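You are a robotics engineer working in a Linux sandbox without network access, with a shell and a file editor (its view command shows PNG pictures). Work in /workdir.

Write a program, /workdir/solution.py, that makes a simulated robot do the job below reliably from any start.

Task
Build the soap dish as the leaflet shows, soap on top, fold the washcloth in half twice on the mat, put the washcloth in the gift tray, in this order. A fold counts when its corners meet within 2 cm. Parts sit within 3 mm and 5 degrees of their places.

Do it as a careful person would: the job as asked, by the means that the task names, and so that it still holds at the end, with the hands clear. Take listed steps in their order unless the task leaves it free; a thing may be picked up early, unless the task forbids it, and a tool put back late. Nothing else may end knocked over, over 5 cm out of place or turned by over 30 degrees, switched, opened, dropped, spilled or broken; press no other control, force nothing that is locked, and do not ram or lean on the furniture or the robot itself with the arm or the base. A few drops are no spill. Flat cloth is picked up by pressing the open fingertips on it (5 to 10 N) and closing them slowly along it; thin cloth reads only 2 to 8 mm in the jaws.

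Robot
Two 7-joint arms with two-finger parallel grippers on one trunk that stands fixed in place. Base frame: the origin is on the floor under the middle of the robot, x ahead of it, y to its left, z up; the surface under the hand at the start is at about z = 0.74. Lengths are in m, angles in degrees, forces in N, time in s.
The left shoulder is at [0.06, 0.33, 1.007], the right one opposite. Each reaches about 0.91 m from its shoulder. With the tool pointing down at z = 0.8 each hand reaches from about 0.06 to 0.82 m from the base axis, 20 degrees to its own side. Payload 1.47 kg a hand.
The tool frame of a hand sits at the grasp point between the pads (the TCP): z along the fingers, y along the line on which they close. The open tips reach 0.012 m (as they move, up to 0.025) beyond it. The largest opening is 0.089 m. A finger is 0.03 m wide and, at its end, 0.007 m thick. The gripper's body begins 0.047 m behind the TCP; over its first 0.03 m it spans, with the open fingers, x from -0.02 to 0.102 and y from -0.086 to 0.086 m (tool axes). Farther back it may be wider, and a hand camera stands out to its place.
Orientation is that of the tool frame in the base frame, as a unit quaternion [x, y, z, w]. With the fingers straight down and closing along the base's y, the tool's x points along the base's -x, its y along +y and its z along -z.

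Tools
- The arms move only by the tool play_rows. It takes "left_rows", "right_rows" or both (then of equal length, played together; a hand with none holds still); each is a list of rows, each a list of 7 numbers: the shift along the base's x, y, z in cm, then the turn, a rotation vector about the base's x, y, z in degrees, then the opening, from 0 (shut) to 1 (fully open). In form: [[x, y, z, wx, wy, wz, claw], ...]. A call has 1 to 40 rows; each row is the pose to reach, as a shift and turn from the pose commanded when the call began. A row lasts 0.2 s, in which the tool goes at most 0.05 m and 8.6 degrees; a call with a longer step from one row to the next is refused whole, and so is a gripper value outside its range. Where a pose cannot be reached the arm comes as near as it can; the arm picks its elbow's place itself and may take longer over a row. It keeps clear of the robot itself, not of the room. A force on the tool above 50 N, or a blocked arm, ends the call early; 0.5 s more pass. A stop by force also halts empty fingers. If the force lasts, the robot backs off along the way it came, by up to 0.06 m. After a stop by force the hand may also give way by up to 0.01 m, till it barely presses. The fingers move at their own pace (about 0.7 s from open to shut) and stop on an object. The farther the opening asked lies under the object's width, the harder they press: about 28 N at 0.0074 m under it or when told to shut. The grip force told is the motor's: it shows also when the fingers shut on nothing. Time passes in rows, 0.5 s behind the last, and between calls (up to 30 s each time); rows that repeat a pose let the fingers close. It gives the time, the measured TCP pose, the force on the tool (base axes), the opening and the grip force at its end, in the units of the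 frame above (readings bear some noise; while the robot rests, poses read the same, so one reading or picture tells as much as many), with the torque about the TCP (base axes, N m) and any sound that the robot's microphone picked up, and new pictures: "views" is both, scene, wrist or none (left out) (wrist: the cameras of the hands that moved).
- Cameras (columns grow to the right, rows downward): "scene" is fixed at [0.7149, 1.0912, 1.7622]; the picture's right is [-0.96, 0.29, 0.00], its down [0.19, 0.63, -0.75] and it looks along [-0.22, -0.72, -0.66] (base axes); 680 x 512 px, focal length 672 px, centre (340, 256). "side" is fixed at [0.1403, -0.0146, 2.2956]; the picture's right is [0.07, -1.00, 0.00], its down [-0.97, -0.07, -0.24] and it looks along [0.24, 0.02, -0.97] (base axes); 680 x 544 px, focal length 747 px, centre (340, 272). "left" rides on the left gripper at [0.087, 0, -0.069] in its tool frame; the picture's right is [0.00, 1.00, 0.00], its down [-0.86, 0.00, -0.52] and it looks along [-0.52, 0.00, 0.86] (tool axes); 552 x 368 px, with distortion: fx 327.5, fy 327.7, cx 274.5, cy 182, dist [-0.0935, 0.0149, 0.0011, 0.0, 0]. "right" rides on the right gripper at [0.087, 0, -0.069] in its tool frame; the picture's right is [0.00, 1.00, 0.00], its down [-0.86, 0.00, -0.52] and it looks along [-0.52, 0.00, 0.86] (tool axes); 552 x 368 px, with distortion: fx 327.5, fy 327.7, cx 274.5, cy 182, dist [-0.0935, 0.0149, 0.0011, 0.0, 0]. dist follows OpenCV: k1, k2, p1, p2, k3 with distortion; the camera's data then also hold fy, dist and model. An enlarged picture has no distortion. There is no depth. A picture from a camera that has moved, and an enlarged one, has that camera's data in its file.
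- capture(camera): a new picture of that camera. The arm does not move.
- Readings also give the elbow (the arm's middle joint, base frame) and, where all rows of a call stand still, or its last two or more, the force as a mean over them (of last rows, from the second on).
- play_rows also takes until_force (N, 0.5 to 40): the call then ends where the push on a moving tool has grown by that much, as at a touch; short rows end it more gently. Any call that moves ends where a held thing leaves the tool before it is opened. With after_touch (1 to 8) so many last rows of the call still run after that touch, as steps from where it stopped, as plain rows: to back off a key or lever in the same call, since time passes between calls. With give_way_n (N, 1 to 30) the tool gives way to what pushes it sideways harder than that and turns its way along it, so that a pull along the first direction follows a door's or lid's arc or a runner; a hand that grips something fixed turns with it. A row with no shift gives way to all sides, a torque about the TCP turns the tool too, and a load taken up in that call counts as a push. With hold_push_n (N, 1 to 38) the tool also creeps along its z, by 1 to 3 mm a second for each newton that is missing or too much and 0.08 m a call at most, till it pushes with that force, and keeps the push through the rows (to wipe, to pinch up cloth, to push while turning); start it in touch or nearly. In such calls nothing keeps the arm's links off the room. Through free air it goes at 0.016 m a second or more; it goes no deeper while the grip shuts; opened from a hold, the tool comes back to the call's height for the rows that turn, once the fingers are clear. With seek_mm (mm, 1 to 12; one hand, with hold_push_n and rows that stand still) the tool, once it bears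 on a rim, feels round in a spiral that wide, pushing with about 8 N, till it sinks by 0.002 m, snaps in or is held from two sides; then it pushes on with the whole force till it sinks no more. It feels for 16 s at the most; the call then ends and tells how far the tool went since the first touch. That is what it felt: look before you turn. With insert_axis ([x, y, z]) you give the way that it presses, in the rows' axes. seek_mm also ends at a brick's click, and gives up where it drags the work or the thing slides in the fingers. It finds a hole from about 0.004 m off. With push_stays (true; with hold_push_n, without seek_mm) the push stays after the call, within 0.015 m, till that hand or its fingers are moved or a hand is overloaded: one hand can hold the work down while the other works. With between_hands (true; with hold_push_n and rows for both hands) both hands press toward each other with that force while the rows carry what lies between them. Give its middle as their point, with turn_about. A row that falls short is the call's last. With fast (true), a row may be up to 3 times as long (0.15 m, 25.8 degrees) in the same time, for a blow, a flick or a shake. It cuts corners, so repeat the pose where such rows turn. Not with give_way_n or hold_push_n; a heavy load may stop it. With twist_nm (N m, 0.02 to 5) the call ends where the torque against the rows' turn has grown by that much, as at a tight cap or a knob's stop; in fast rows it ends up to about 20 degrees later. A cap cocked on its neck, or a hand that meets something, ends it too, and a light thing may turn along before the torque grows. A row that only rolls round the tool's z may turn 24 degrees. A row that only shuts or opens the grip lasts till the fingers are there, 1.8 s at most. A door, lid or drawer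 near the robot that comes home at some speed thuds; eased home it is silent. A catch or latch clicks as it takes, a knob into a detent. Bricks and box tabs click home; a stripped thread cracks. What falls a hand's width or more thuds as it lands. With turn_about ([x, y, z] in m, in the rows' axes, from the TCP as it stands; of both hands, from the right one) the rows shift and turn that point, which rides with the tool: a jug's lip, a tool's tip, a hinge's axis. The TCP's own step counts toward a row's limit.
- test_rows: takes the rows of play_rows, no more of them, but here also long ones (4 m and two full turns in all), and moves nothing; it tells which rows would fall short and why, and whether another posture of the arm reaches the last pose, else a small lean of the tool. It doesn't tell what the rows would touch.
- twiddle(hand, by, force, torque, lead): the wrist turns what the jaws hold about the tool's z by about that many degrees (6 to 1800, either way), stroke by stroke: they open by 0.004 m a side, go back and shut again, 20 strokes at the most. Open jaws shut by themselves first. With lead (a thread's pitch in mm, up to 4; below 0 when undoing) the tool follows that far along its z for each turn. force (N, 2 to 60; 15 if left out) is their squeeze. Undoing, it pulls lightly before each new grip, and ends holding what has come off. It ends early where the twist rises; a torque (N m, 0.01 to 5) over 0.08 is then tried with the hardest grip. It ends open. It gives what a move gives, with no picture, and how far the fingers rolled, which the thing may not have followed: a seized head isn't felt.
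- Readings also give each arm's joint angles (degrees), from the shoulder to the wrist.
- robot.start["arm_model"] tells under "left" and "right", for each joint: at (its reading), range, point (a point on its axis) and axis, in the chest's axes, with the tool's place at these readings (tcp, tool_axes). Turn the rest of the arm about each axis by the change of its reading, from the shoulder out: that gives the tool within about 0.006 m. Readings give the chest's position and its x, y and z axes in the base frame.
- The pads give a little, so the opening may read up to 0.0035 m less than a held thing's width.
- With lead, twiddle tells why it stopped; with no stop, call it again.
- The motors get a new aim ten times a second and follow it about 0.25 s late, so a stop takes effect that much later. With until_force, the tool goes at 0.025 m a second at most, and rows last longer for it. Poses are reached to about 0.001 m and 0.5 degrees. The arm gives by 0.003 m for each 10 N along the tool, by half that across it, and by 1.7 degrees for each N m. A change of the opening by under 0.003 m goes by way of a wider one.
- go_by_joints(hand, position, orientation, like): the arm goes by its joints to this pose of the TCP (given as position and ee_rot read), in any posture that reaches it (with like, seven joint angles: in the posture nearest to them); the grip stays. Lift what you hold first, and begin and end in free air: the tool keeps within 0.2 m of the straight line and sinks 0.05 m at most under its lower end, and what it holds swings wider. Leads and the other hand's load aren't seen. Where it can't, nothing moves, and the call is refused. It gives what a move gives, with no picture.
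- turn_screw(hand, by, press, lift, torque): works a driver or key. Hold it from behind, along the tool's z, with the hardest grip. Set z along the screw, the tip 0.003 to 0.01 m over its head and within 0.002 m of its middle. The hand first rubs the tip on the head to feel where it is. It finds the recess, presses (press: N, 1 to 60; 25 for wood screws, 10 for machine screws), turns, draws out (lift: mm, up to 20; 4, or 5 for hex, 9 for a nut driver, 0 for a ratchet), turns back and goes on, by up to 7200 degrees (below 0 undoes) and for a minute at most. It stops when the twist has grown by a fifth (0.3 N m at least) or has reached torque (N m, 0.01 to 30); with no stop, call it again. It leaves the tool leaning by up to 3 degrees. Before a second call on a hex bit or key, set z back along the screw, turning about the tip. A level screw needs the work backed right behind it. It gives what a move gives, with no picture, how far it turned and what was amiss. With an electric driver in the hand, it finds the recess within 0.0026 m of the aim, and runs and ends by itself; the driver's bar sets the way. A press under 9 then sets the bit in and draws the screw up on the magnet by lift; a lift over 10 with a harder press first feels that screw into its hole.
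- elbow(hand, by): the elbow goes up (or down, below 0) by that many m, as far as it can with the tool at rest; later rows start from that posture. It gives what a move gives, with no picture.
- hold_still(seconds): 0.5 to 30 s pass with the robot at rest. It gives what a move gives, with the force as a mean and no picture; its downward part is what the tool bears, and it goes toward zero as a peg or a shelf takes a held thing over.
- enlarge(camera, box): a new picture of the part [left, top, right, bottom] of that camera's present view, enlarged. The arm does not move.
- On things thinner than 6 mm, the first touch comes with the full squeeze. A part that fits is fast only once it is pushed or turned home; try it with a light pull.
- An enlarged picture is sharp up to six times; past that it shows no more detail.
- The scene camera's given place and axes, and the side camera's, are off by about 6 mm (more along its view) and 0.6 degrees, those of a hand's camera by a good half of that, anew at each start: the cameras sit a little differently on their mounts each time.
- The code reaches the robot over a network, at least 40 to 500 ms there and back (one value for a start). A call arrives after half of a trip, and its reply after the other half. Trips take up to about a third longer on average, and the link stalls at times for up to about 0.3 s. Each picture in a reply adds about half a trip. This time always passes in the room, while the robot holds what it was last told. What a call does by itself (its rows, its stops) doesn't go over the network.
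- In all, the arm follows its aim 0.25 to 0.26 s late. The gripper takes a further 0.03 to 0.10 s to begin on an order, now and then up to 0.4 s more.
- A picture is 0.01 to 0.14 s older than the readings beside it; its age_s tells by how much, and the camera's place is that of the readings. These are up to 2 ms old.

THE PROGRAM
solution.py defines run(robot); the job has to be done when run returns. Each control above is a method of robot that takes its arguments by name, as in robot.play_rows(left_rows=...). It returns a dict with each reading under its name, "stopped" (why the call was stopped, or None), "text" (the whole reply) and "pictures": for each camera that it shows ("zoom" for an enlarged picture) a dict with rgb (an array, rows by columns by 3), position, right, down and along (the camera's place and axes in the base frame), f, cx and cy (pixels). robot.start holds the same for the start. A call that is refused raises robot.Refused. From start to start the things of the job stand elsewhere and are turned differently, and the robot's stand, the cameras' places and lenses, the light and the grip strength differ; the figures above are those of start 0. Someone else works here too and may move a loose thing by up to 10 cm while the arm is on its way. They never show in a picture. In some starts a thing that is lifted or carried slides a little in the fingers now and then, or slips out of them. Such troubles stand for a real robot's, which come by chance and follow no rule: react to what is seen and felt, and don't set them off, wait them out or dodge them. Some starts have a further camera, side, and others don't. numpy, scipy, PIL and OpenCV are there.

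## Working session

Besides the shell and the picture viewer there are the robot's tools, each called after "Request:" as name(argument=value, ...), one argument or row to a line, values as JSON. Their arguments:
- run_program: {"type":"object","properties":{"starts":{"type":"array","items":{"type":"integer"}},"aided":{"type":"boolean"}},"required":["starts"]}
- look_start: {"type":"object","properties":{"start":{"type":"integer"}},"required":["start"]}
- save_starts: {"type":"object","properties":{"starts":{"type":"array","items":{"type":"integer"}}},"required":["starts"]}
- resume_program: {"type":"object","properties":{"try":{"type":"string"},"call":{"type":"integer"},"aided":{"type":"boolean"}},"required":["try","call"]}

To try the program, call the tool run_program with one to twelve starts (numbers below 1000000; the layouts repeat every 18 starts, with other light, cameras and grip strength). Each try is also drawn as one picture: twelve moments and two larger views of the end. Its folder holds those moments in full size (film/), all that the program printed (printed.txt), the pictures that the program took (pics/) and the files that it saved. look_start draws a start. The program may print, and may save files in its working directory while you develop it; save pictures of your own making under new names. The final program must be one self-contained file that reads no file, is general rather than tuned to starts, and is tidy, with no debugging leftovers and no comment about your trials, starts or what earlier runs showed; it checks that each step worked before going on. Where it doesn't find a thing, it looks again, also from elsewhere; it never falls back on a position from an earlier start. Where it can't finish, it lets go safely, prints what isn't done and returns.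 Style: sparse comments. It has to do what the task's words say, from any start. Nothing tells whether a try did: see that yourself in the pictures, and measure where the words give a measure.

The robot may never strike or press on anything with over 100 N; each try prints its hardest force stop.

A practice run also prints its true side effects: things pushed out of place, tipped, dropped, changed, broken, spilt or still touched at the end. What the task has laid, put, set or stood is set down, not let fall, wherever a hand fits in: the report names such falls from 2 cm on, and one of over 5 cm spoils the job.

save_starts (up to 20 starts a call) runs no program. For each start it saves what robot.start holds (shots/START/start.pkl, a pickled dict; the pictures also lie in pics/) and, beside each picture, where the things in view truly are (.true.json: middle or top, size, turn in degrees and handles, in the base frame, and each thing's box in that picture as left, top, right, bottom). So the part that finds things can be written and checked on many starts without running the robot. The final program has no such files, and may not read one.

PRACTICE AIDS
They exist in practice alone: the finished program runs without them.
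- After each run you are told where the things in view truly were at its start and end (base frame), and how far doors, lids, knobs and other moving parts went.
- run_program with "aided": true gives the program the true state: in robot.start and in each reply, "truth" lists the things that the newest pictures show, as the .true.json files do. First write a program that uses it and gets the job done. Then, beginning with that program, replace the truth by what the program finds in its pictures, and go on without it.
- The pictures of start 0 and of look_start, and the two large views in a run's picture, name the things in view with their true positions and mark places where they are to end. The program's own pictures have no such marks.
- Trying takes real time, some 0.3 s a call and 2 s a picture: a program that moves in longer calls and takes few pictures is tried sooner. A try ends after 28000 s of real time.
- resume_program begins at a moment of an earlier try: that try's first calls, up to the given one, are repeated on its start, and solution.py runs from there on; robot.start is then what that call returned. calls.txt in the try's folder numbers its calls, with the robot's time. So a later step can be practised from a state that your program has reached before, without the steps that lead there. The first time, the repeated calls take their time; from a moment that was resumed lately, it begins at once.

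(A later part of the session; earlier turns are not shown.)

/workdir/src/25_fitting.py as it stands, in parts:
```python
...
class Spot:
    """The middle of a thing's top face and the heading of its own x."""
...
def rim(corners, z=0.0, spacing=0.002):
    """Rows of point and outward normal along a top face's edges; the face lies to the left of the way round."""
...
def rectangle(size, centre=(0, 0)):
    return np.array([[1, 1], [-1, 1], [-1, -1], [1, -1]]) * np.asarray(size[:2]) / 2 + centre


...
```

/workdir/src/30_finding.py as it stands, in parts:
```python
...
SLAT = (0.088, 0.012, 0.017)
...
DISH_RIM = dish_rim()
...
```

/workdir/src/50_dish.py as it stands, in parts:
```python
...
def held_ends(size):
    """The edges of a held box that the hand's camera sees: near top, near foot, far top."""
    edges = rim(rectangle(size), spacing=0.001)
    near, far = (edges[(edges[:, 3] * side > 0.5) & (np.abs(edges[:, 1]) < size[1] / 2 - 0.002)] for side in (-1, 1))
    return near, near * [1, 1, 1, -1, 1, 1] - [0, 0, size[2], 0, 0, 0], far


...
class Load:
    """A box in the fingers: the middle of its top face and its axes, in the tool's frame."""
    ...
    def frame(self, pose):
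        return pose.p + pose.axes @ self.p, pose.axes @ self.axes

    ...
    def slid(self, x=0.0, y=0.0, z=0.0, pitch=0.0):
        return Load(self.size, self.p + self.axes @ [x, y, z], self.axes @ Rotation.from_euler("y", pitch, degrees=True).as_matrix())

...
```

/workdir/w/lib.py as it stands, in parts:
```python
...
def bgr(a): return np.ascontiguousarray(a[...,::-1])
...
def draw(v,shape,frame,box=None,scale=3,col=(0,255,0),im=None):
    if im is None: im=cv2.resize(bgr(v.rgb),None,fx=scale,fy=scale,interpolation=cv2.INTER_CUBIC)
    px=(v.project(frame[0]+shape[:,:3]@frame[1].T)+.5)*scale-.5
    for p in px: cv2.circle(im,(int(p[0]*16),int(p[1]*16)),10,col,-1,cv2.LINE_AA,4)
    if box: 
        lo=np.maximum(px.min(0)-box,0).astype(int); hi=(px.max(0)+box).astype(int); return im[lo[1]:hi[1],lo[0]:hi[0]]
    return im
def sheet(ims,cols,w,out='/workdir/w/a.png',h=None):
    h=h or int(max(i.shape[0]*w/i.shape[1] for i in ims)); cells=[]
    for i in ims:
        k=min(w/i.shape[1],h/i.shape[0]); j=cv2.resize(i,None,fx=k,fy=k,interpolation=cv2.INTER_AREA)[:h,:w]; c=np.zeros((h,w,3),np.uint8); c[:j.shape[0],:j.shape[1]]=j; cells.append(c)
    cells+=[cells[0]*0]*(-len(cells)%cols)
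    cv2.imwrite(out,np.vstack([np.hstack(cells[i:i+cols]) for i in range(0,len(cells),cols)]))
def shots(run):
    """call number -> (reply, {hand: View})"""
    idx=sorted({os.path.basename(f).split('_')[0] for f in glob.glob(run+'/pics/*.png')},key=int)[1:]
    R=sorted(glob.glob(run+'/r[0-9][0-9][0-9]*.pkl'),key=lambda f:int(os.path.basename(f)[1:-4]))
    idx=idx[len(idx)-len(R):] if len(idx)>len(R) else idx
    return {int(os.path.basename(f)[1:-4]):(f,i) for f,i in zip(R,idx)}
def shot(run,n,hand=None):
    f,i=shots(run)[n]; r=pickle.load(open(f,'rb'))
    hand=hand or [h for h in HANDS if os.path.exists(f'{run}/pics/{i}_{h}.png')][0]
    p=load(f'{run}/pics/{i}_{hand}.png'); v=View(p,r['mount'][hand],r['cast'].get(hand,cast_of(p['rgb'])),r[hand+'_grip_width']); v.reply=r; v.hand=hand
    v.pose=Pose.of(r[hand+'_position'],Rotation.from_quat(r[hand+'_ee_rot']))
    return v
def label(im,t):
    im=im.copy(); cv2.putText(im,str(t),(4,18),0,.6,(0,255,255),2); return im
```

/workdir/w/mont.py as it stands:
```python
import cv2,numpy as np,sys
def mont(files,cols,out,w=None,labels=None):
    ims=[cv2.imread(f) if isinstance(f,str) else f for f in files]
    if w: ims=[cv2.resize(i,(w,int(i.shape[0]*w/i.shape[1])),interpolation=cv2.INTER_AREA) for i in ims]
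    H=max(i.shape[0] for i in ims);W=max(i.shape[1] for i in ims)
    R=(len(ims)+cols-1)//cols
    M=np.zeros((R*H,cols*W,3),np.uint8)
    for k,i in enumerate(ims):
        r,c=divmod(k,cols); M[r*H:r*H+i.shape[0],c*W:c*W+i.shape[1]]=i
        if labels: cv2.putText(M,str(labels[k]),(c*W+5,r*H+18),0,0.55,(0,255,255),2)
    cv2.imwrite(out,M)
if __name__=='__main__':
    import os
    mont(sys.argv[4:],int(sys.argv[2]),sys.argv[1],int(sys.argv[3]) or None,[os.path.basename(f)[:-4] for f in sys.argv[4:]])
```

```bash
cd /workdir; sed -n 1,200p runs/029_start14/log.txt | grep -vE "upright|sight|singles|took" | cut -c1-130 | head -90
```

```text
#1 t1 elbow right -25.89 [-58.3 -17.7 33.7 117.8 9.9 77.3 151.8]
#7 t19 calibrated left <511.9,-290.0,742.0 y-0.0 s0.93> [2.4 1.2 -2.4 1.7 -0.5 -2.7]
#9 t25 tray <423.9,-655.8,765.2 y273.4 s0.62>
#10 t28 tray <418.9,-655.0,760.2 y273.6 s0.61>
#14 t39 calibrated right <417.6,-553.3,760.5 y363.4 s0.89> [-3.6 -1.4 -10.3 -3.2 -2.8 -0.8]
#16 t44 elbow left 33.43 [10.2 -31.7 -12.4 139.3 -6.8 72.1 11.8]
#19 t52 slats [<404.4,185.0,758.0 y60.0 s0.99> <426.9,32.5,758.0 y110.0 s0.99> <594.4,-317.5,758.0 y90.0 s0.99> <456.9,-50.0,758.0
#20 t54 elbow right -26.38 [-17 -38.2 11.3 133 10.3 61.7 -8.2]
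#24 t62 held 3 0.7 0 0 3.71 prior [-0.4977 -0 16.78]
#26 t66 held 2 0 -1 0 1.95 prior [-1.248 -1.438e-06 16.78]
#26 t66 dish <417.7,-553.1,760.5 y363.5 s0.90>
#32 t75 probe [0.3 0.5 -1.1] [1.12 1.39 2.67] [0.04 -0.03 0.03]
#35 t79 dish <417.5,-553.4,760.5 y363.3 s0.93>
#35 t79 slat_in 5 0.99 0.2 0.38
#40 t88 held 3 0.3 0 0 3.23 prior [0.88 -0 16.94]
#42 t92 held 2 0 1 0 2.11 prior [0.63 -1.273e-08 16.94]
#42 t92 dish <417.4,-553.2,760.5 y363.4 s0.83>
#48 t101 probe [0.5 0.6 0.7] [-0.89 0.44 3.27] [-0.09 0.03 0]
#51 t105 dish <418.4,-552.8,760.5 y363.4 s0.89>
#51 t105 slat_in 4 1 0.5 1.08
#55 t113 held 3 0 0 0 4.2 prior [0.3711 0 16.04]
#57 t119 held 2 0 0.5 0 2.22 prior [0.3711 0 16.04]
#57 t119 dish <418.4,-553.1,760.5 y363.3 s0.78>
#63 t127 probe [0.7 0.3 0.7] [-0.96 0.22 2.8] [0.09 0.01 0.07]
#66 t132 dish <420.2,-553.0,760.5 y363.3 s0.92>
#66 t132 slat_in 3 1 0.3 1.23
#71 t142 held 3 0 0 0 3.74 prior [0.2211 -0 16.92]
#72 t143 elbow right 20.88 [24.8 21.6 10.1 124.6 -6.5 34.4 30.9]
#74 t149 held 2 0 -1.5 0 1.94 prior [0.2211 0 16.92]
#74 t149 dish <419.2,-552.6,760.5 y363.3 s0.81>
#79 t156 probe [-0.1 0.5 4.1] [0.35 1.27 4.39] [-0.11 0.06 0.02]
#81 t158 held 2 0 -1.5 0 1.94 prior [0.2211 0 16.92]
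#81 t158 dish <418.5,-552.7,760.5 y363.4 s0.77>
#88 t168 probe [-0.1 -1.7 -1.8] [-2.87 3.86 5.36] [-0.09 0.06 -0.03]
#91 t173 dish <418.3,-554.2,760.5 y363.6 s0.84>
#91 t173 slat_in 2 0.99 0.5 0.67
#97 t184 held 3 1.3 0 0 3.2 prior [-0.0294 -0 16]
#99 t190 held 2 0 -1.5 0 1.93 prior [-1.279 3.367e-06 15.99]
#99 t190 dish <419.0,-554.6,760.5 y363.6 s0.70>
#104 t198 probe [-0 -0.8 5.4] [-0.41 0.86 2.95] [-0.15 0 -0.02]
#106 t200 held 2 0 -0.5 0 1.98 prior [-1.279 3.367e-06 15.99]
#106 t200 dish <418.1,-554.4,760.5 y363.6 s0.75>
#113 t210 probe [0.8 -0.3 -0.6] [-0.86 0.63 2.31] [-0.08 0 -0.05]
#116 t214 dish <418.6,-554.7,760.5 y363.7 s0.83>
#116 t214 slat_in 1 0.94 0.5 0.6
#121 t224 held 3 0.7 0 0 3.45 prior [-0.3581 0 16.53]
#122 t225 elbow right 15.04 [53.8 42.3 3 89.1 -2.2 48.7 -0.9]
#124 t233 held 2 0 -2 0 1.84 prior [-1.108 1.538e-06 16.53]
#124 t233 dish <418.7,-554.5,760.5 y363.7 s0.79>
#129 t240 probe [0.8 -1 4.6] [0.2 0.85 5.4] [-0.18 0.01 -0.04]
#131 t242 held 2 0 -1 0 1.87 prior [-1.108 1.538e-06 16.53]
#131 t242 dish <419.3,-554.4,760.5 y363.7 s0.79>
#136 t250 probe [-1 0.1 -1.2] [-3.13 -0.32 7.44] [-0.08 0.11 -0.06]
#139 t254 dish <419.3,-555.0,760.5 y363.6 s0.88>
#139 t254 slat_in 0 0.99 0.4 0.51
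#140 t257 dish <418.4,-555.1,760.5 y363.5 s0.88>
#140 t257 slat_in 0 1 0.4 0.6
#140 t257 slat_in 1 1 0.4 0.7
#140 t257 slat_in 2 1 0.2 1.08
#140 t257 slat_in 3 1 0.3 0.87
#140 t257 slat_in 4 0.99 0.6 0.58
#140 t257 slat_in 5 0.87 0.1 0.37
#141 t259 dish <419.0,-555.0,760.5 y363.7 s0.90>
#141 t259 slat_in 0 0.95 0.4 0.39
#141 t259 slat_in 1 0.97 0.3 0.45
#141 t259 slat_in 2 1 0.2 0.84
#141 t259 slat_in 3 1 0.2 1.12
#141 t259 slat_in 4 1 0.6 1.27
#141 t259 slat_in 5 1 0.5 0
#142 t260 elbow right 17.53 [-20.8 -40.4 -25.3 172.4 -33.3 25.1 21.6]
#151 t285 slats []
#151 t285 TROUBLE a slat is nowhere to be seen
#156 t291 tray <423.7,-654.3,765.5 y273.3 s0.96>
#157 t293 elbow right 22.11 [-31 -27.5 -10.1 135.2 -6.8 48.8 4.8]
#158 t295 dish <418.6,-555.2,760.5 y363.6 s0.87>
#158 t295 slat_in 0 1 0.4 0.9
#158 t295 slat_in 1 1 0.3 1.14
#158 t295 slat_in 2 1 0.3 1.45
#158 t295 slat_in 3 1 0.3 0.74
#158 t295 slat_in 4 1 0.6 0.53
#158 t295 slat_in 5 0.99 0.5 0.34
#159 t297 dish <418.8,-555.1,760.5 y363.7 s0.89>
#159 t297 slat_in 0 0.95 0.4 0.42
#159 t297 slat_in 1 0.97 0.3 0.47
#159 t297 slat_in 2 0.99 0.2 0.92
#159 t297 slat_in 3 1 0.2 1.17
#159 t297 slat_in 4 1 0.4 1.37
#159 t297 slat_in 5 0.92 0.6 0
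#168 t322 slats []
#168 t322 TROUBLE a slat is nowhere to be seen
```

```bash
cd /workdir && for s in 2 3 4 5 8 9 11; do echo "== $s"; grep -E "TROUBLE|FAILED|DONE|STOP|SOUND|probe|short|carry|soap <|held 3" runs/029_start$s/log.txt | sed 's/prior.*//' | cut -c1-110 | awk '{k=$3" "$4" "$5" "$6" "$7; c[k]++; if(c[k]<3) print}' | head -34; done
```

```text
== 2
#27 t73 held 3 0.3 1 0 3.49 
#35 t87 probe [0.7 -0.1 -0.3] [-1.96 0.95 5.24] [0.04 0.24 0.02]
#42 t101 held 3 0.7 0 -1 3.55 
#52 t119 probe [-0.1 0.6 0.4] [-0.08 -0.23 2.95] [-0.01 0.14 -0.01]
#59 t132 held 3 0.7 0 0 3.8 
#68 t150 probe [0.5 -0.1 -0.9] [-0.1 -0.16 2.03] [0.02 0.09 0.01]
#75 t163 held 3 0 1 0 3.37 
#85 t182 probe [-0.2 -0.5 0.4] [-0.72 -0.45 2.18] [-0.03 0.03 0.05]
#94 t199 TROUBLE the grip missed
#116 t250 held 3 0.3 1 0 3.37 
#128 t277 held 3 -0.3 1 0 3.05 
#137 t294 probe [-1.3 -0 1.4] [-0.95 0.03 2.42] [-0.08 0.06 -0.01]
#146 t310 held 3 -0.7 1 -1 1.52 
#159 t337 TROUBLE the grip missed
#175 t376 held 3 0 1 -5 2.06 
#182 t388 probe [0.3 -0.9 11.6] [0.11 0.56 -0.92] [0 -0.12 0.03]
#189 t398 probe [0.9 -0.6 11.2] [1.28 0.37 -1.36] [-0.03 -0.04 0.02]
#196 t407 probe [-0.1 -0.3 11.3] [0.54 0.02 -0.5] [0.09 -0.05 0]
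#203 t417 probe [0.6 0.4 10.6] [0.73 -1.03 -1.11] [-0.05 -0.01 0.01]
#210 t426 probe [0.5 -0.2 11.2] [-0.82 0.53 -1.1] [-0.01 -0.01 -0.06]
#220 t450 held 3 4.8 2 3 1.77 
#228 t465 probe [0.2 0.4 2.7] [0.53 0.73 2.44] [0.06 -0.04 0.02]
#236 t477 probe [0.6 0.1 2.1] [0.97 0.53 2.97] [0.07 0 0]
#239 t482 TROUBLE a slat does not sit in its pocket
#255 t519 TROUBLE a slat is nowhere to be seen
#271 t555 TROUBLE a slat is nowhere to be seen
#355 t745 FAILED a slat is nowhere to be seen
== 3
#21 t56 held 3 0.3 0 -1 3.89 
#28 t70 probe [1 -0.8 -0.5] [-2.72 -0.75 5.45] [-0.22 0.08 -0.06]
#35 t84 held 3 0.5 0 0 3.97 
#44 t101 probe [0.3 0.5 4.8] [-0.05 0.23 1.82] [0.12 -0.07 -0.06]
#51 t112 probe [0.2 0.1 0.1] [0.07 -0.1 2.45] [-0.14 -0.03 0.06]
#58 t127 held 3 0 1 0 4.15 
#59 t131 STOP stopped in row 13 (right hand): the held thing left the tool; the commanded pose is now the meas
#59 t131 TROUBLE a part slipped out of the fingers
#80 t182 held 3 0.7 1 -1 3.52 
#88 t196 probe [3.7 -0.7 9.9] [1.56 -2.19 -15.55] [-0.1 -0.08 0.1]
#97 t211 probe [1 0.1 2.8] [-1.27 -0.84 2.9] [0.12 -0.01 0.03]
#105 t224 probe [0.3 -0.1 2.9] [-0.26 -0.4 2.83] [0.05 0 0.04]
#112 t234 probe [0.8 0.3 5.2] [-0.33 -0.92 3.67] [0.13 0.01 0.04]
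#119 t244 probe [1.1 -0.1 9.8] [-1.83 -0.4 2.41] [0.04 -0.01 0.05]
#129 t265 held 3 0.3 1 -1 4.03 
#136 t279 probe [1.8 -0.2 13.4] [1.37 1.22 -7.95] [-0.08 0 0.03]
#143 t289 probe [-0 0.2 13.1] [2.32 0.13 -6.29] [0.05 -0.15 0.02]
#150 t299 probe [0.2 -0.8 13.1] [2.24 0.46 -5.91] [0.01 -0.12 -0.02]
#157 t310 probe [0.3 0.3 12.6] [1.45 0.18 -2.72] [0.06 -0.02 0.04]
#164 t320 probe [-0 -0.4 13.5] [3.33 0.01 -7.03] [0.02 0.01 0.01]
#175 t346 held 3 2 1 4 2.83 
#176 t349 STOP stopped in row 10 (left hand): the held thing left the tool; the commanded pose is now the meas
#176 t349 TROUBLE a part slipped out of the fingers
#198 t403 held 3 0.3 0 -1 3.37 
#205 t416 probe [4.1 0.3 8.1] [1.98 0.59 -15.89] [-0.04 -0.08 0.06]
#214 t432 probe [0.5 -0.5 1.8] [-1.2 -0.46 3] [-0.03 0.07 -0.02]
#217 t437 TROUBLE a slat does not sit in its pocket
#237 t488 held 3 0.5 0 -1 3.64 
#244 t501 probe [2.1 -0.5 13.7] [-0.73 0.03 -7.75] [-0.1 -0.01 0.02]
#251 t512 probe [-0.2 0.2 12.2] [0.27 0.73 -2.84] [0.09 -0.04 -0.02]
#258 t522 probe [-0.7 -0.1 12.1] [1.21 0.23 -3.76] [0.08 -0.03 0.02]
#265 t532 probe [0.1 -0.1 13] [1.6 0.31 -5.1] [0 -0.1 0.02]
#272 t542 probe [0.6 0.3 12.7] [1.09 1.07 -2.85] [-0.01 0.02 -0.03]
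#284 t570 held 3 0 0 3 2.99 
== 4
#19 t47 held 3 0.7 0 0 3.84 
#27 t60 probe [-0.8 -0.6 0.5] [1.36 1.09 2.24] [0.01 0.04 -0.01]
#37 t74 held 3 0.3 1 -1 3.32 
#51 t97 held 3 1 0 0 2.92 
#59 t110 probe [0.1 -0.1 0.2] [0.55 0.44 0.36] [0.02 0 -0.01]
#67 t122 held 3 0.7 0 0 3.23 
#74 t135 probe [-1.1 -0.9 -1.9] [-1.2 -1.83 3.71] [0.06 0.02 -0.03]
#84 t150 held 3 1 0 -1 3.57 
#97 t172 held 3 0.5 0 0 2.89 
#105 t186 probe [-1.4 1.5 -0.8] [-1.1 0.5 2.9] [0.1 0.08 0.03]
#114 t199 held 3 0.5 0 -1 3.96 
#115 t204 carry None P<456.9,9.8,846.1 y90.0 l-0.4,-0.7> P<451.9,10.3,838.0 y90.0 l-0.1,-1.1> [10.2 18.6 29.9 
#115 t204 TROUBLE the arm was held up while carrying
#134 t238 held 3 0.5 0 0 3.13 
#136 t244 TROUBLE the dish is not where it was
#162 t292 held 3 0.5 1 0 1.63 
#180 t324 probe [4.7 -1.4 10.7] [2.86 -4.15 -13.85] [-0.16 -0.05 0.03]
#187 t331 probe [1.4 1.4 12.1] [2.65 -1.64 -3.74] [0.03 0.02 -0.01]
#196 t342 probe [1.9 0.9 5.6] [0.27 0.98 2.09] [-0.06 -0.1 0.03]
#203 t349 probe [3 1.1 12.3] [0.71 -0.55 -2.64] [0.08 0.05 -0.03]
#212 t360 probe [0.1 -0.2 5.9] [0.05 -0.84 3.49] [-0.05 -0.16 0.03]
#228 t387 probe [3.4 -2.2 10] [1.11 -2.73 -15.68] [-0.11 0.05 0]
#236 t396 probe [0.3 -1.1 10.8] [-0.89 -0.78 0.09] [-0.01 0.05 -0.02]
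#243 t404 probe [0.3 -1.1 4.8] [-0.37 -0.5 2.64] [-0.06 -0.06 -0.03]
#250 t411 probe [-0.7 -0.5 11.1] [0.74 -0.02 1.6] [0.09 0.02 0.03]
#257 t418 probe [0.2 0 10.1] [-1.35 0.21 2.65] [-0.03 -0.02 -0.03]
#273 t446 probe [4.2 -1.1 8.5] [1.9 -1.49 -14.58] [-0.12 0.02 -0.07]
#280 t454 probe [-0.1 -0.2 13.1] [1.13 -1.18 -4.81] [-0.01 0.02 0]
#288 t462 probe [-0 0.6 11] [-0.9 0.87 0.37] [0.02 -0.03 0.02]
#295 t470 probe [1.1 -0.3 10.8] [-0.66 0.1 1.45] [0 -0.01 -0.01]
#303 t478 probe [0.8 0.7 9] [0.04 -0.23 2.01] [0 -0.03 0.02]
#313 t496 held 3 0 0 0 3.1 
#320 t507 probe [1.1 -0.8 9.1] [-1.5 3.22 -17.86] [0.09 0.13 0.02]
#327 t514 probe [-0.2 0.7 12] [0.77 -0.08 -1.39] [0 0.04 -0.03]
== 5
#23 t59 held 3 -1 0 3 3.23 
#36 t83 held 3 0.3 0 0 4.23 
#46 t103 probe [0.7 -1 0.1] [0.76 0.51 2.87] [0.01 0.05 0.05]
#54 t118 held 3 0 0 0 3.54 
#64 t138 probe [1.3 -0.4 -0.5] [-1.4 0.11 3.62] [0.04 0.08 -0.05]
#72 t152 held 3 0.5 0 0 3.53 
#79 t165 probe [0 0.6 5.2] [-0.76 -1.6 -0.25] [-0.02 -0.03 -0.02]
#86 t176 probe [0.2 0.1 1] [1.35 -0.67 2.48] [0.02 -0.04 0.03]
#96 t193 held 3 0.7 0 2 3.37 
#110 t223 held 3 1.3 0 0 3.6 
#118 t237 probe [-0.3 0.3 3] [0.41 -0.34 -0.01] [0.02 0.01 0.02]
#126 t248 probe [1.1 -0.2 5] [-1.8 3.02 1.82] [-0.03 0.01 0]
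#134 t259 probe [0.5 -0.5 5.9] [-0.63 -1.01 2.9] [0.13 0.08 0.02]
#143 t273 probe [-0.5 0.2 -0.4] [-0.37 0.49 2.16] [0.09 -0.02 -0.05]
#154 t292 held 3 0 0 2 3.01 
#168 t322 TROUBLE the grip missed
#190 t374 held 3 -0.3 0 0 4.23 
#197 t386 probe [3.2 0.8 16.8] [0.77 0.4 -14.92] [0.04 -0.03 0.05]
#204 t395 probe [3 -1.2 16.8] [0.86 0.79 -13.37] [0.05 -0.02 0.04]
#211 t405 probe [3.5 -0.4 16.7] [4.31 0.35 -14.03] [0.07 -0.18 0.04]
#218 t413 probe [2.7 -0.7 16.6] [1.04 0.92 -12.87] [0.16 0.04 0.03]
#225 t422 probe [2.9 -0.1 16.5] [1.89 -1.07 -12.19] [-0.01 -0.03 0.1]
#238 t450 held 3 0.3 0 2 2.91 
#249 t474 held 3 -0.3 1 0 4.12 
#257 t488 probe [1.8 -0.5 15.2] [0.97 -0.89 -9.34] [-0.08 -0.06 0.02]
#264 t497 probe [3.2 0.2 16.9] [3.3 -0.59 -13.19] [0.06 -0.15 0.06]
#271 t506 probe [2.2 -0.2 14.9] [1.9 1.08 -9.86] [0.16 -0.07 0.06]
#278 t515 probe [2.6 -0.9 16.8] [2.22 0.41 -12.53] [0.07 -0.1 -0.01]
#285 t525 probe [3 0.6 16.7] [0.55 0.95 -12.16] [0.06 0 0.13]
#296 t546 held 3 1.7 3 5 3.4 
#303 t560 probe [3.4 1 10.5] [2.07 3.77 -21.2] [0.17 -0.11 -0.01]
#310 t569 probe [-0.2 -0.1 11.1] [0.33 -0.91 -1.05] [-0.05 -0.07 -0.05]
#317 t578 probe [0.3 -0.1 11.7] [0.09 1.15 -1.63] [-0.04 -0.07 -0.01]
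#324 t587 probe [0.8 0.3 12.1] [-0.58 -1.24 -1.99] [-0.05 0.05 0]
== 8
#21 t53 held 3 0.5 0 -1 3.65 
#28 t62 probe [1 -0.1 8.7] [-1.81 0.12 3.94] [0.15 0.16 0.03]
#36 t73 probe [0.4 0.4 2.2] [-1.02 -0.55 5.33] [0.17 0.16 0.02]
#43 t86 held 3 1 0 -1 2.91 
#51 t99 probe [-0.1 0.5 2.1] [-1.38 -1.21 4.64] [0.11 0.11 0.03]
#58 t112 held 3 0.7 0 0 3.46 
#66 t126 probe [0.1 0.5 0.9] [-3.29 0.31 5.06] [-0.14 0.06 0.01]
#73 t140 held 3 0.5 1 0 3.58 
#80 t151 probe [0.9 0.1 5.7] [-2.37 -0.69 3.82] [-0.06 -0.01 -0.01]
#87 t160 probe [0.3 0.1 5.7] [-1.02 -0.93 2.18] [0.11 0.05 -0.03]
#95 t170 probe [0.7 -0.8 6.8] [-1.21 0.26 2.46] [-0.06 -0.07 0.04]
#103 t181 probe [0.3 -0 0.7] [-0.03 0.06 2.49] [0.13 0.02 -0.03]
#110 t194 held 3 0.7 0 0 2.98 
#119 t211 probe [-0.2 0.4 -0.5] [0.55 -0.66 1.75] [-0.03 -0.04 -0.03]
#128 t225 held 3 1 0 3 2.82 
#141 t249 held 3 1.3 0 -1 3.06 
#149 t262 probe [0.5 0.8 4.9] [-0.01 -0.25 3.88] [0.08 0.08 0.01]
#158 t274 probe [1.2 -0.4 0.1] [-1.41 0 4.74] [-0.1 -0.08 0.02]
#172 t307 TROUBLE a slat is nowhere to be seen
#188 t340 TROUBLE a slat is nowhere to be seen
#305 t584 FAILED a slat is nowhere to be seen
== 9
#23 t66 held 3 0.5 0 0 3.07 
#33 t84 probe [-0.1 0.8 2.4] [-1.43 -0.29 3.8] [0.07 0.16 0.05]
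#40 t98 held 3 0 0 0 3.44 
#49 t115 probe [0.9 0.8 8.9] [-0.67 0.02 2.95] [-0.01 -0.02 0.02]
#57 t126 probe [0.7 0.5 7.9] [-1.35 -0.03 3.85] [-0.05 0.03 0.01]
#64 t137 probe [-0.2 -0.3 8] [-0.98 -1.91 3.8] [0.02 0.07 0]
#73 t152 probe [-0.1 -0.4 2] [-0.06 -0.77 2.31] [0 0.06 -0.05]
#82 t169 held 3 0.3 0 0 3.5 
#95 t195 held 3 0.3 0 0 3.38 
#104 t212 probe [-0.7 1.6 1.7] [-1.87 -0.85 4.6] [0.1 0.1 0.01]
#111 t227 held 3 0.5 0 0 2.83 
#119 t242 probe [-0.6 0.5 0.3] [-0.51 -0.71 2.27] [0.07 0.14 -0.08]
#128 t260 held 3 0.5 0 -1 3.57 
#151 t303 probe [0.6 -0.4 7.8] [-1.71 1.01 3.66] [0.05 0.05 -0.06]
#158 t314 probe [0.1 -1.6 7.4] [-1.01 0.08 2.93] [-0.14 -0.11 0]
#167 t329 probe [0.4 0.9 0.8] [-1.35 -1.03 3.09] [-0.17 -0.15 -0.04]
#197 t389 probe [1.7 1.3 7.5] [-0.96 -1.76 3.4] [-0.05 -0.02 -0.02]
#207 t405 probe [0.3 -0.2 0.4] [-0.68 -1.09 2.57] [-0.02 -0.02 -0.05]
#221 t442 TROUBLE a slat is nowhere to be seen
#237 t481 TROUBLE a slat is nowhere to be seen
#353 t760 FAILED a slat is nowhere to be seen
== 11
#22 t63 held 3 -0.5 1 0 2.66 
#31 t80 probe [0.3 0.5 2.4] [-0.2 -0.57 3.71] [0.16 0.02 0.06]
#38 t94 held 3 0.3 1 0 3.98 
#46 t109 probe [-0.5 -0.1 0.4] [-0.45 -0.26 2.89] [0.15 0.03 0.07]
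#53 t125 held 3 0 3 -5 3.89 
#67 t153 held 3 0.5 0 0 3.59 
#74 t166 probe [-0.1 0.2 5.6] [-0.7 -0.83 1.32] [0.04 0.02 0.02]
#81 t176 probe [0.3 -0.2 5.8] [-1.43 1.03 1.85] [0.05 0.05 0.03]
#89 t187 probe [-0.4 -0.6 6.8] [-0.16 -0.12 2.69] [-0.11 -0.02 0.03]
#97 t199 probe [-0.4 0 4.4] [0.2 0.61 -0.51] [0.01 -0.05 0.01]
#105 t211 probe [0.2 0.4 3.4] [-0.46 -0.08 0.59] [0.02 -0.03 0]
#115 t234 held 3 0.3 2 -2 3.73 
#123 t250 probe [0.5 0 2.3] [0.38 -0.27 1.49] [0.12 -0.03 0]
#130 t265 held 3 0 0 0 3.48 
#139 t283 probe [0.2 -0.4 0.9] [-0.88 -0.24 4.21] [0.13 0.03 0.04]
#146 t298 held 3 0.5 0 0 3.72 
#155 t316 probe [0.6 -0.6 0.7] [-0.35 1 1.48] [-0.05 0.02 0.02]
#162 t330 held 3 0.7 0 0 3.39 
#170 t345 probe [-0.1 -0.3 6.7] [-1.33 0.23 2.32] [0 0.02 0.08]
#178 t356 probe [-0.3 0 5.9] [-0.29 1.04 -0.53] [-0.01 0.01 0.03]
#186 t367 probe [-0.3 0.4 7.2] [0.38 0.07 3.06] [0.08 -0.01 0.01]
#194 t378 probe [0.3 -0.1 7.4] [-1.19 1.03 3.05] [0.06 0.07 0.03]
#202 t390 probe [0.7 -0 7.3] [-1.74 1.26 2.74] [0.02 0.05 0.06]
#220 t429 probe [0.7 0 7.4] [-0.44 0.79 2.88] [0.06 0.03 -0.03]
#228 t440 probe [-0.1 -0.5 7.4] [-0.25 -0.48 1.4] [0.03 0 0.06]
#237 t453 probe [0.3 0.6 7.1] [-0.37 1.46 3.66] [0.11 0.02 0.08]
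#244 t463 probe [0.2 0.7 6.9] [-2.32 3.09 1.85] [0.07 -0.01 0.06]
#252 t474 probe [-0.3 -0.2 7.1] [-0.27 0.56 1.65] [-0.1 -0.04 -0.04]
#262 t498 held 3 -0.5 0 0 3.57 
#271 t514 probe [-0.3 -0.1 0.2] [-1.58 0.99 3.73] [-0.01 0.06 0.02]
#285 t551 TROUBLE a slat is nowhere to be seen
#302 t593 TROUBLE a slat is nowhere to be seen
#370 t758 FAILED a slat is nowhere to be seen
```

```bash
cd /workdir && awk '$1>="#160" && length($1)==4 && $1<="#275"' runs/029_start11/log.txt | grep -vE "upright" | cut -c1-150; cat > w/t12.py <<'EOF'
exec(open('/workdir/w/lib.py').read())
import re
ims=[]
run='runs/'+sys.argv[1]; L=open(run+'/log.txt').read()
for n in map(int,sys.argv[2:]):
    v=shot(run,n,'right'); im=cv2.resize(bgr(v.rgb),None,fx=4,fy=4,interpolation=cv2.INTER_CUBIC)
    im=np.uint8(255*(im/255)**.6)
    m=re.search(rf'#{n} t\d+ dish <(.*?),(.*?),(.*?) y(.*?) s',L)
    if m: draw(v,DISH_RIM,Spot(np.array([float(m[i]) for i in(1,2,3)])/1000,float(m[4])).frame,scale=4,im=im)
    m=re.search(rf'#{n} t\d+ held \d (\S+) (\S+) (\S+) \S+ prior \[(\S+) (\S+) (\S+)\]',L)
    if m:
        ld=Load(SLAT,np.array([float(m[i]) for i in(4,5,6)])/1000,np.diag([-1.,1,-1])).slid(float(m[1])/1000,0,float(m[2])/1000,float(m[3]))
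        draw(v,np.concatenate([*held_ends(SLAT),rim(rectangle(SLAT))]),ld.frame(v.pose),scale=4,im=im,col=(0,0,255))
    ims.append(label(im[400:1472,850:1350],n))
sheet(ims,len(ims),400)
EOF
python3 w/t12.py 029_start11 162 164 172 214
```

```text
#162 t330 took 0.0119
#162 t330 held 3 0.7 0 0 3.39 prior [1.034 0 16.09]
#164 t336 held 2 0 1 0 1.9 prior [0.2841 2.997e-06 16.09]
#164 t336 dish <630.3,-630.3,761.2 y183.2 s0.67>
#170 t345 probe [-0.1 -0.3 6.7] [-1.33 0.23 2.32] [0 0.02 0.08]
#172 t348 held 2 0 2 0 1.88 prior [0.2841 2.997e-06 16.09]
#172 t348 dish <630.6,-630.2,761.2 y183.3 s0.66>
#178 t356 probe [-0.3 0 5.9] [-0.29 1.04 -0.53] [-0.01 0.01 0.03]
#180 t359 held 2 0 1.5 0 1.84 prior [0.2841 2.997e-06 16.09]
#180 t359 dish <630.8,-630.4,761.2 y183.4 s0.69>
#186 t367 probe [-0.3 0.4 7.2] [0.38 0.07 3.06] [0.08 -0.01 0.01]
#188 t370 held 2 0 2 0 1.85 prior [0.2841 2.997e-06 16.09]
#188 t370 dish <630.9,-630.0,761.2 y183.0 s0.61>
#194 t378 probe [0.3 -0.1 7.4] [-1.19 1.03 3.05] [0.06 0.07 0.03]
#196 t381 held 2 0 1 0 1.87 prior [0.2841 2.997e-06 16.09]
#196 t381 dish <631.3,-630.3,761.2 y183.1 s0.64>
#202 t390 probe [0.7 -0 7.3] [-1.74 1.26 2.74] [0.02 0.05 0.06]
#209 t408 sight <552.5,-140.0,759.0 y90.0 s0.00> <552.9,-140.1,759.0 y90.2 s0.99>
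#212 t414 took 0.0121
#212 t414 held 3 0.5 0 0 3.52 prior [0.9231 -0 16.79]
#214 t420 held 2 0 1 0 1.96 prior [0.4231 -7.513e-06 16.79]
#214 t420 dish <631.6,-630.4,761.2 y183.2 s0.66>
#220 t429 probe [0.7 0 7.4] [-0.44 0.79 2.88] [0.06 0.03 -0.03]
#222 t432 held 2 0 1.5 0 1.89 prior [0.4231 -7.513e-06 16.79]
#222 t432 dish <631.9,-630.5,761.2 y183.3 s0.63>
#228 t440 probe [-0.1 -0.5 7.4] [-0.25 -0.48 1.4] [0.03 0 0.06]
#230 t443 held 2 0 1 0 1.93 prior [0.4231 -7.513e-06 16.79]
#230 t443 dish <632.1,-630.9,761.2 y183.4 s0.61>
#237 t453 probe [0.3 0.6 7.1] [-0.37 1.46 3.66] [0.11 0.02 0.08]
#239 t456 held 2 0 1.5 0 1.91 prior [0.4231 -7.513e-06 16.79]
#239 t456 dish <632.4,-630.8,761.2 y183.3 s0.64>
#244 t463 probe [0.2 0.7 6.9] [-2.32 3.09 1.85] [0.07 -0.01 0.06]
#246 t466 held 2 0 1 0 1.98 prior [0.4231 -7.513e-06 16.79]
#246 t466 dish <632.4,-631.0,761.2 y183.4 s0.61>
#252 t474 probe [-0.3 -0.2 7.1] [-0.27 0.56 1.65] [-0.1 -0.04 -0.04]
#259 t492 sight <552.5,-140.0,759.0 y90.0 s0.00> <553.4,-139.3,759.0 y90.3 s1.00>
#262 t498 took 0.0123
#262 t498 held 3 -0.5 0 0 3.57 prior [-0.6428 -0 16.37]
#264 t504 held 2 0 1 0 2.01 prior [-0.1428 -5.001e-07 16.37]
#264 t504 dish <632.7,-631.4,761.2 y183.5 s0.66>
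#271 t514 probe [-0.3 -0.1 0.2] [-1.58 0.99 3.73] [-0.01 0.06 0.02]
#274 t519 dish <636.3,-631.8,761.2 y183.5 s0.88>
#274 t519 slat_in 5 0.94 0.2 0.31
#275 t522 dish <635.8,-631.6,761.2 y183.4 s0.86>
#275 t522 slat_in 0 0.4 0.4 0
#275 t522 slat_in 1 1 0.9 1.35
#275 t522 slat_in 2 1 0.5 0.94
#275 t522 slat_in 3 1 0.4 0.78
#275 t522 slat_in 4 0.98 0.6 0.57
#275 t522 slat_in 5 0.95 0.4 0.43
```

View /workdir/w/a.png

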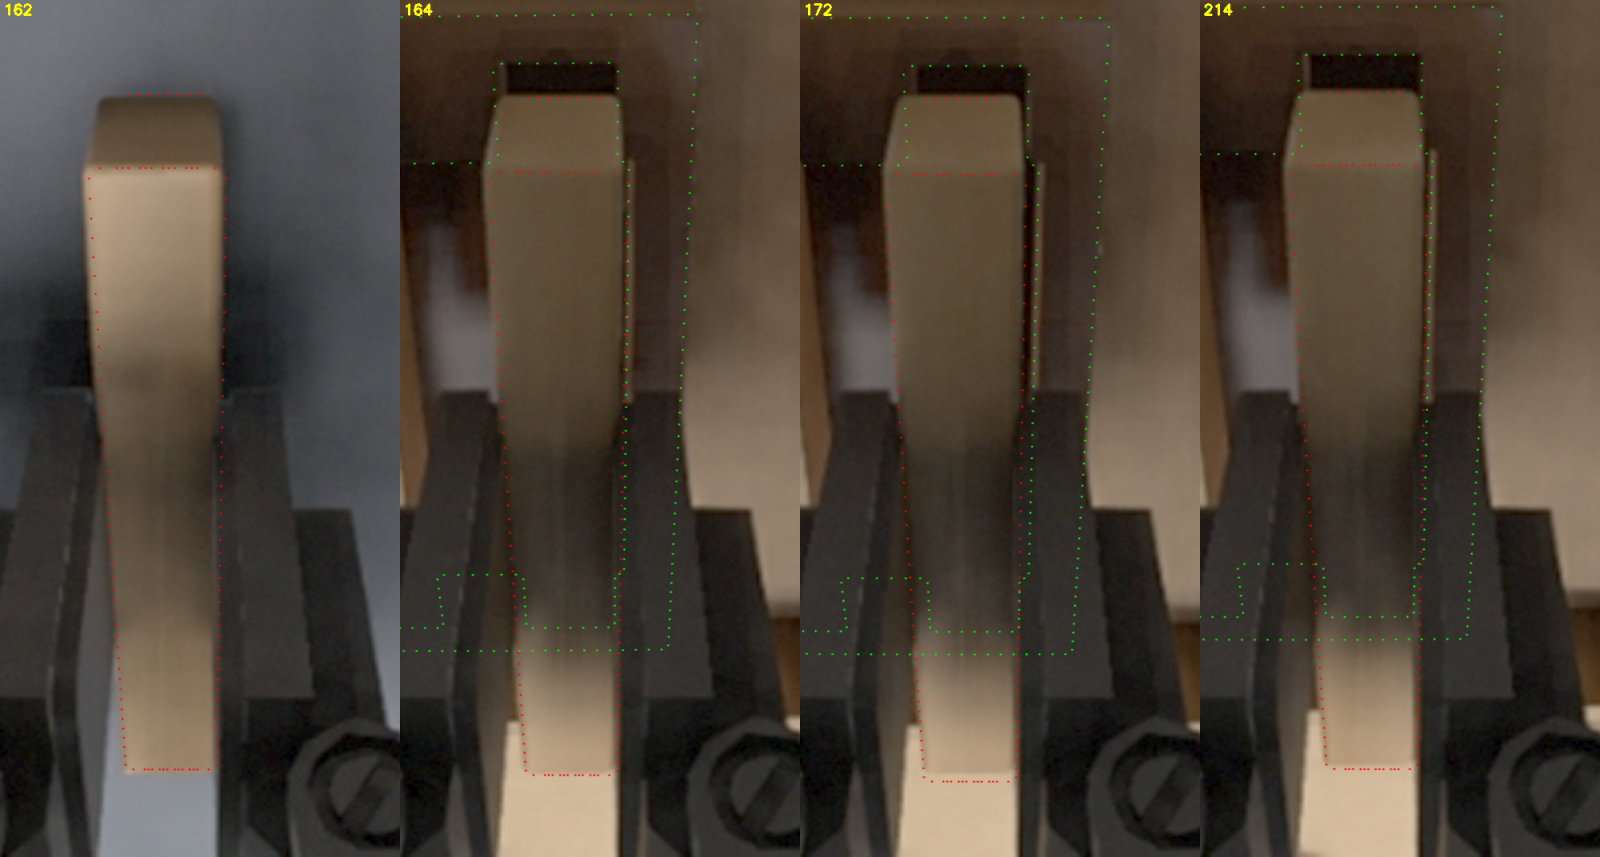

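```bash
cd /workdir && grep -E "dish <|tray <|TROUBLE" runs/029_start5/log.txt | cut -c1-70 | awk 'NR%2==0 || /TROUBLE|tray/' | head -50 | paste - - ; echo; awk '$1>="#112" && length($1)==4 && $1<="#181"' runs/029_start4/log.txt | grep -v upright | cut -c1-220; grep -h sought runs/028*/log.txt | cut -c1-330 | head -6
```

```text
#10 t27 tray <695.7,-390.2,762.7 y117.2 s0.82>	#39 t91 dish <741.2,-479.7,760.7 y207.4 s0.94>
#57 t127 dish <742.3,-480.3,760.7 y207.6 s0.86>	#74 t158 dish <743.3,-479.7,760.7 y207.4 s0.82>
#89 t180 dish <743.7,-479.1,760.7 y207.6 s0.88>	#120 t240 dish <743.5,-479.6,760.7 y207.4 s0.79>
#136 t262 dish <744.8,-479.5,760.7 y207.3 s0.81>	#168 t322 TROUBLE the grip missed
#174 t330 tray <696.9,-390.5,766.3 y117.4 s0.82>	#175 t334 dish <746.7,-480.2,760.7 y207.6 s0.89>
#192 t380 dish <746.5,-479.9,760.7 y207.6 s0.90>	#206 t398 dish <748.2,-479.7,760.7 y207.6 s0.86>
#220 t416 dish <751.7,-480.0,760.7 y207.3 s0.90>	#259 t490 dish <754.8,-481.1,760.7 y206.8 s0.89>
#273 t509 dish <757.9,-481.0,760.7 y206.6 s0.91>	#298 t552 dish <761.5,-480.8,760.7 y206.5 s0.88>
#312 t572 dish <764.1,-479.3,760.7 y207.0 s0.88>	#326 t589 dish <762.7,-478.0,760.7 y208.3 s0.85>
#353 t642 dish <761.7,-477.6,760.7 y208.4 s0.90>	#368 t662 dish <761.3,-477.0,760.7 y208.2 s0.85>
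#383 t688 TROUBLE the arm was held up while carrying	#390 t698 tray <694.7,-243.5,762.3 y135.8 s0.72>
#391 t701 tray <692.1,-244.8,766.9 y135.8 s0.86>	#393 t706 dish <772.0,-311.0,760.7 y226.2 s0.86>
#414 t747 dish <774.3,-311.7,760.7 y225.5 s0.78>	#430 t776 dish <774.4,-311.2,760.7 y225.5 s0.75>
#472 t859 dish <774.3,-310.0,760.7 y225.3 s0.72>	#489 t882 dish <774.6,-310.2,760.7 y225.3 s0.76>
#516 t926 dish <775.1,-310.0,760.7 y225.3 s0.72>	#534 t953 dish <775.6,-308.9,760.7 y225.0 s0.74>
#536 t958 dish <775.4,-308.8,760.7 y224.9 s0.86>	#549 t981 dish <775.8,-308.7,760.7 y224.8 s0.80>

#114 t199 took 0.0119
#114 t199 held 3 0.5 0 -1 3.96 prior [0.2357 -0 17.97]
#115 t204 carry None P<456.9,9.8,846.1 y90.0 l-0.4,-0.7> P<451.9,10.3,838.0 y90.0 l-0.1,-1.1> [10.2 18.6 29.9 117.3 -11.4 46.9 -43.3]
#115 t204 TROUBLE the arm was held up while carrying
#123 t217 elbow right 16.75 [8 -30.7 -18.4 138.7 -10 71 5.9]
#124 t219 tray <565.5,-350.6,766.2 y135.8 s0.78>
#125 t222 dish <635.0,-424.0,760.8 y226.9 s0.90>
#125 t222 slat_in 0 0.1 1.9 -0.99
#125 t222 slat_in 1 0.11 1.2 0.04
#125 t222 slat_in 2 1 0.8 1.08
#125 t222 slat_in 3 0.99 0.3 1.11
#125 t222 slat_in 4 0.99 0.2 0.72
#125 t222 slat_in 5 1 0.4 0.55
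#126 t223 dish <634.8,-424.4,760.8 y227.0 s0.85>
#126 t223 slat_in 0 0.6 1.3 -0.06
#126 t223 slat_in 1 0.3 1.5 0.09
#126 t223 slat_in 2 0.98 0.5 0.68
#126 t223 slat_in 3 1 0.5 0.98
#126 t223 slat_in 4 1 0.4 0.64
#126 t223 slat_in 5 1 0.8 0.32
#128 t227 slats [<454.4,7.7,758.0 y90.0 s1.00> <551.9,495.2,758.0 y130.0 s0.77>]
#130 t233 sight <454.4,7.7,758.0 y90.0 s1.00> <455.7,9.4,759.0 y90.0 s1.00>
#134 t238 took 0.0119
#134 t238 held 3 0.5 0 0 3.13 prior [0.05305 -0 16.16]
#136 t244 held 2 0 -0.5 0 1.98 prior [-0.447 -5.002e-07 16.16]
#136 t244 dish <635.3,-424.0,760.8 y226.8 s0.45>
#136 t244 TROUBLE the dish is not where it was
#143 t253 tray <565.8,-350.5,766.0 y135.9 s0.78>
#144 t255 dish <635.1,-424.5,760.8 y226.9 s0.83>
#144 t255 slat_in 0 0.1 1.9 -0.89
#144 t255 slat_in 1 0.53 1.3 0.85
#144 t255 slat_in 2 1 0.7 1.48
#144 t255 slat_in 3 0.99 0.3 1.07
#144 t255 slat_in 4 0.98 0.2 0.68
#144 t255 slat_in 5 1 0.4 0.56
#145 t257 dish <635.0,-424.6,760.8 y227.0 s0.79>
#145 t257 slat_in 0 0.61 1.2 -0.02
#145 t257 slat_in 1 0.65 1.3 0.22
#145 t257 slat_in 2 1 0.6 0.69
#145 t257 slat_in 3 1 0.6 1.11
#145 t257 slat_in 4 0.99 0.4 0.66
#145 t257 slat_in 5 1 0.9 0.29
#149 t265 elbow right 18.77 [15 -32.1 -23.5 138.7 -13 71.4 9.2]
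#155 t279 elbow right 15.09 [2.1 -29.7 -13.5 138.9 -6.8 70 2.6]
#156 t281 slats [<551.9,497.7,758.0 y130.0 s0.82>]
#158 t285 sight <551.9,497.7,758.0 y130.0 s0.82> <553.3,496.8,757.0 y130.3 s0.66>
#162 t292 took 0.0121
#162 t292 held 3 0.5 1 0 1.63 prior [-0.3041 -0 17.92]
#170 t308 sight <451.9,10.2,759.0 y90.0 s0.00> <452.6,8.6,759.0 y90.4 s1.00>
#173 t313 took 0.0123
#173 t313 held 3 0.7 0 0 3.25 prior [-0.3925 0 15.7]
#175 t319 held 2 0 -2.5 0 2.02 prior [-1.143 -7.502e-07 15.7]
#175 t319 dish <639.1,-427.4,760.8 y227.0 s0.52>
#180 t324 probe [4.7 -1.4 10.7] [2.86 -4.15 -13.85] [-0.16 -0.05 0.03]
#81 t188 sought [4 1.4 1.5] right joints allow a turn about the tool's z of: [220.0, -200.0]
#120 t279 sought [2.6 0.3 11.8] .2432]
#129 t307 sought [3.5 0.5 13] 
#138 t336 sought [-1.8 6.9 6.1] 1.2541]
#351 t850 sought [2.4 -2.7 3.7] ol's z of: [220.0, -210.0]
#97 t211 sought [-1.7 8.4 6.4] 907]
```

```bash
cd /workdir && cat > w/t16.py <<'EOF'
exec(open('/workdir/w/lib.py').read())
ims=[]
for a in sys.argv[2:]:
    run,ns=a.split(':'); S=shots('runs/'+run)
    for n in map(int,ns.split(',')):
        n=min(S,key=lambda m:abs(m-n))
        for f in sorted(glob.glob(f'runs/{run}/pics/{S[n][1]}_*.png')): ims.append(label(cv2.imread(f),f'{run[4:]} {n}'))
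sheet(ims,int(sys.argv[1]),1650//int(sys.argv[1]))
EOF
python3 w/t16.py 4 029_start2:89,94,143,146 029_start3:66,69,82,360 029_start4:136,145,162,174
```

```text
(no output)
```

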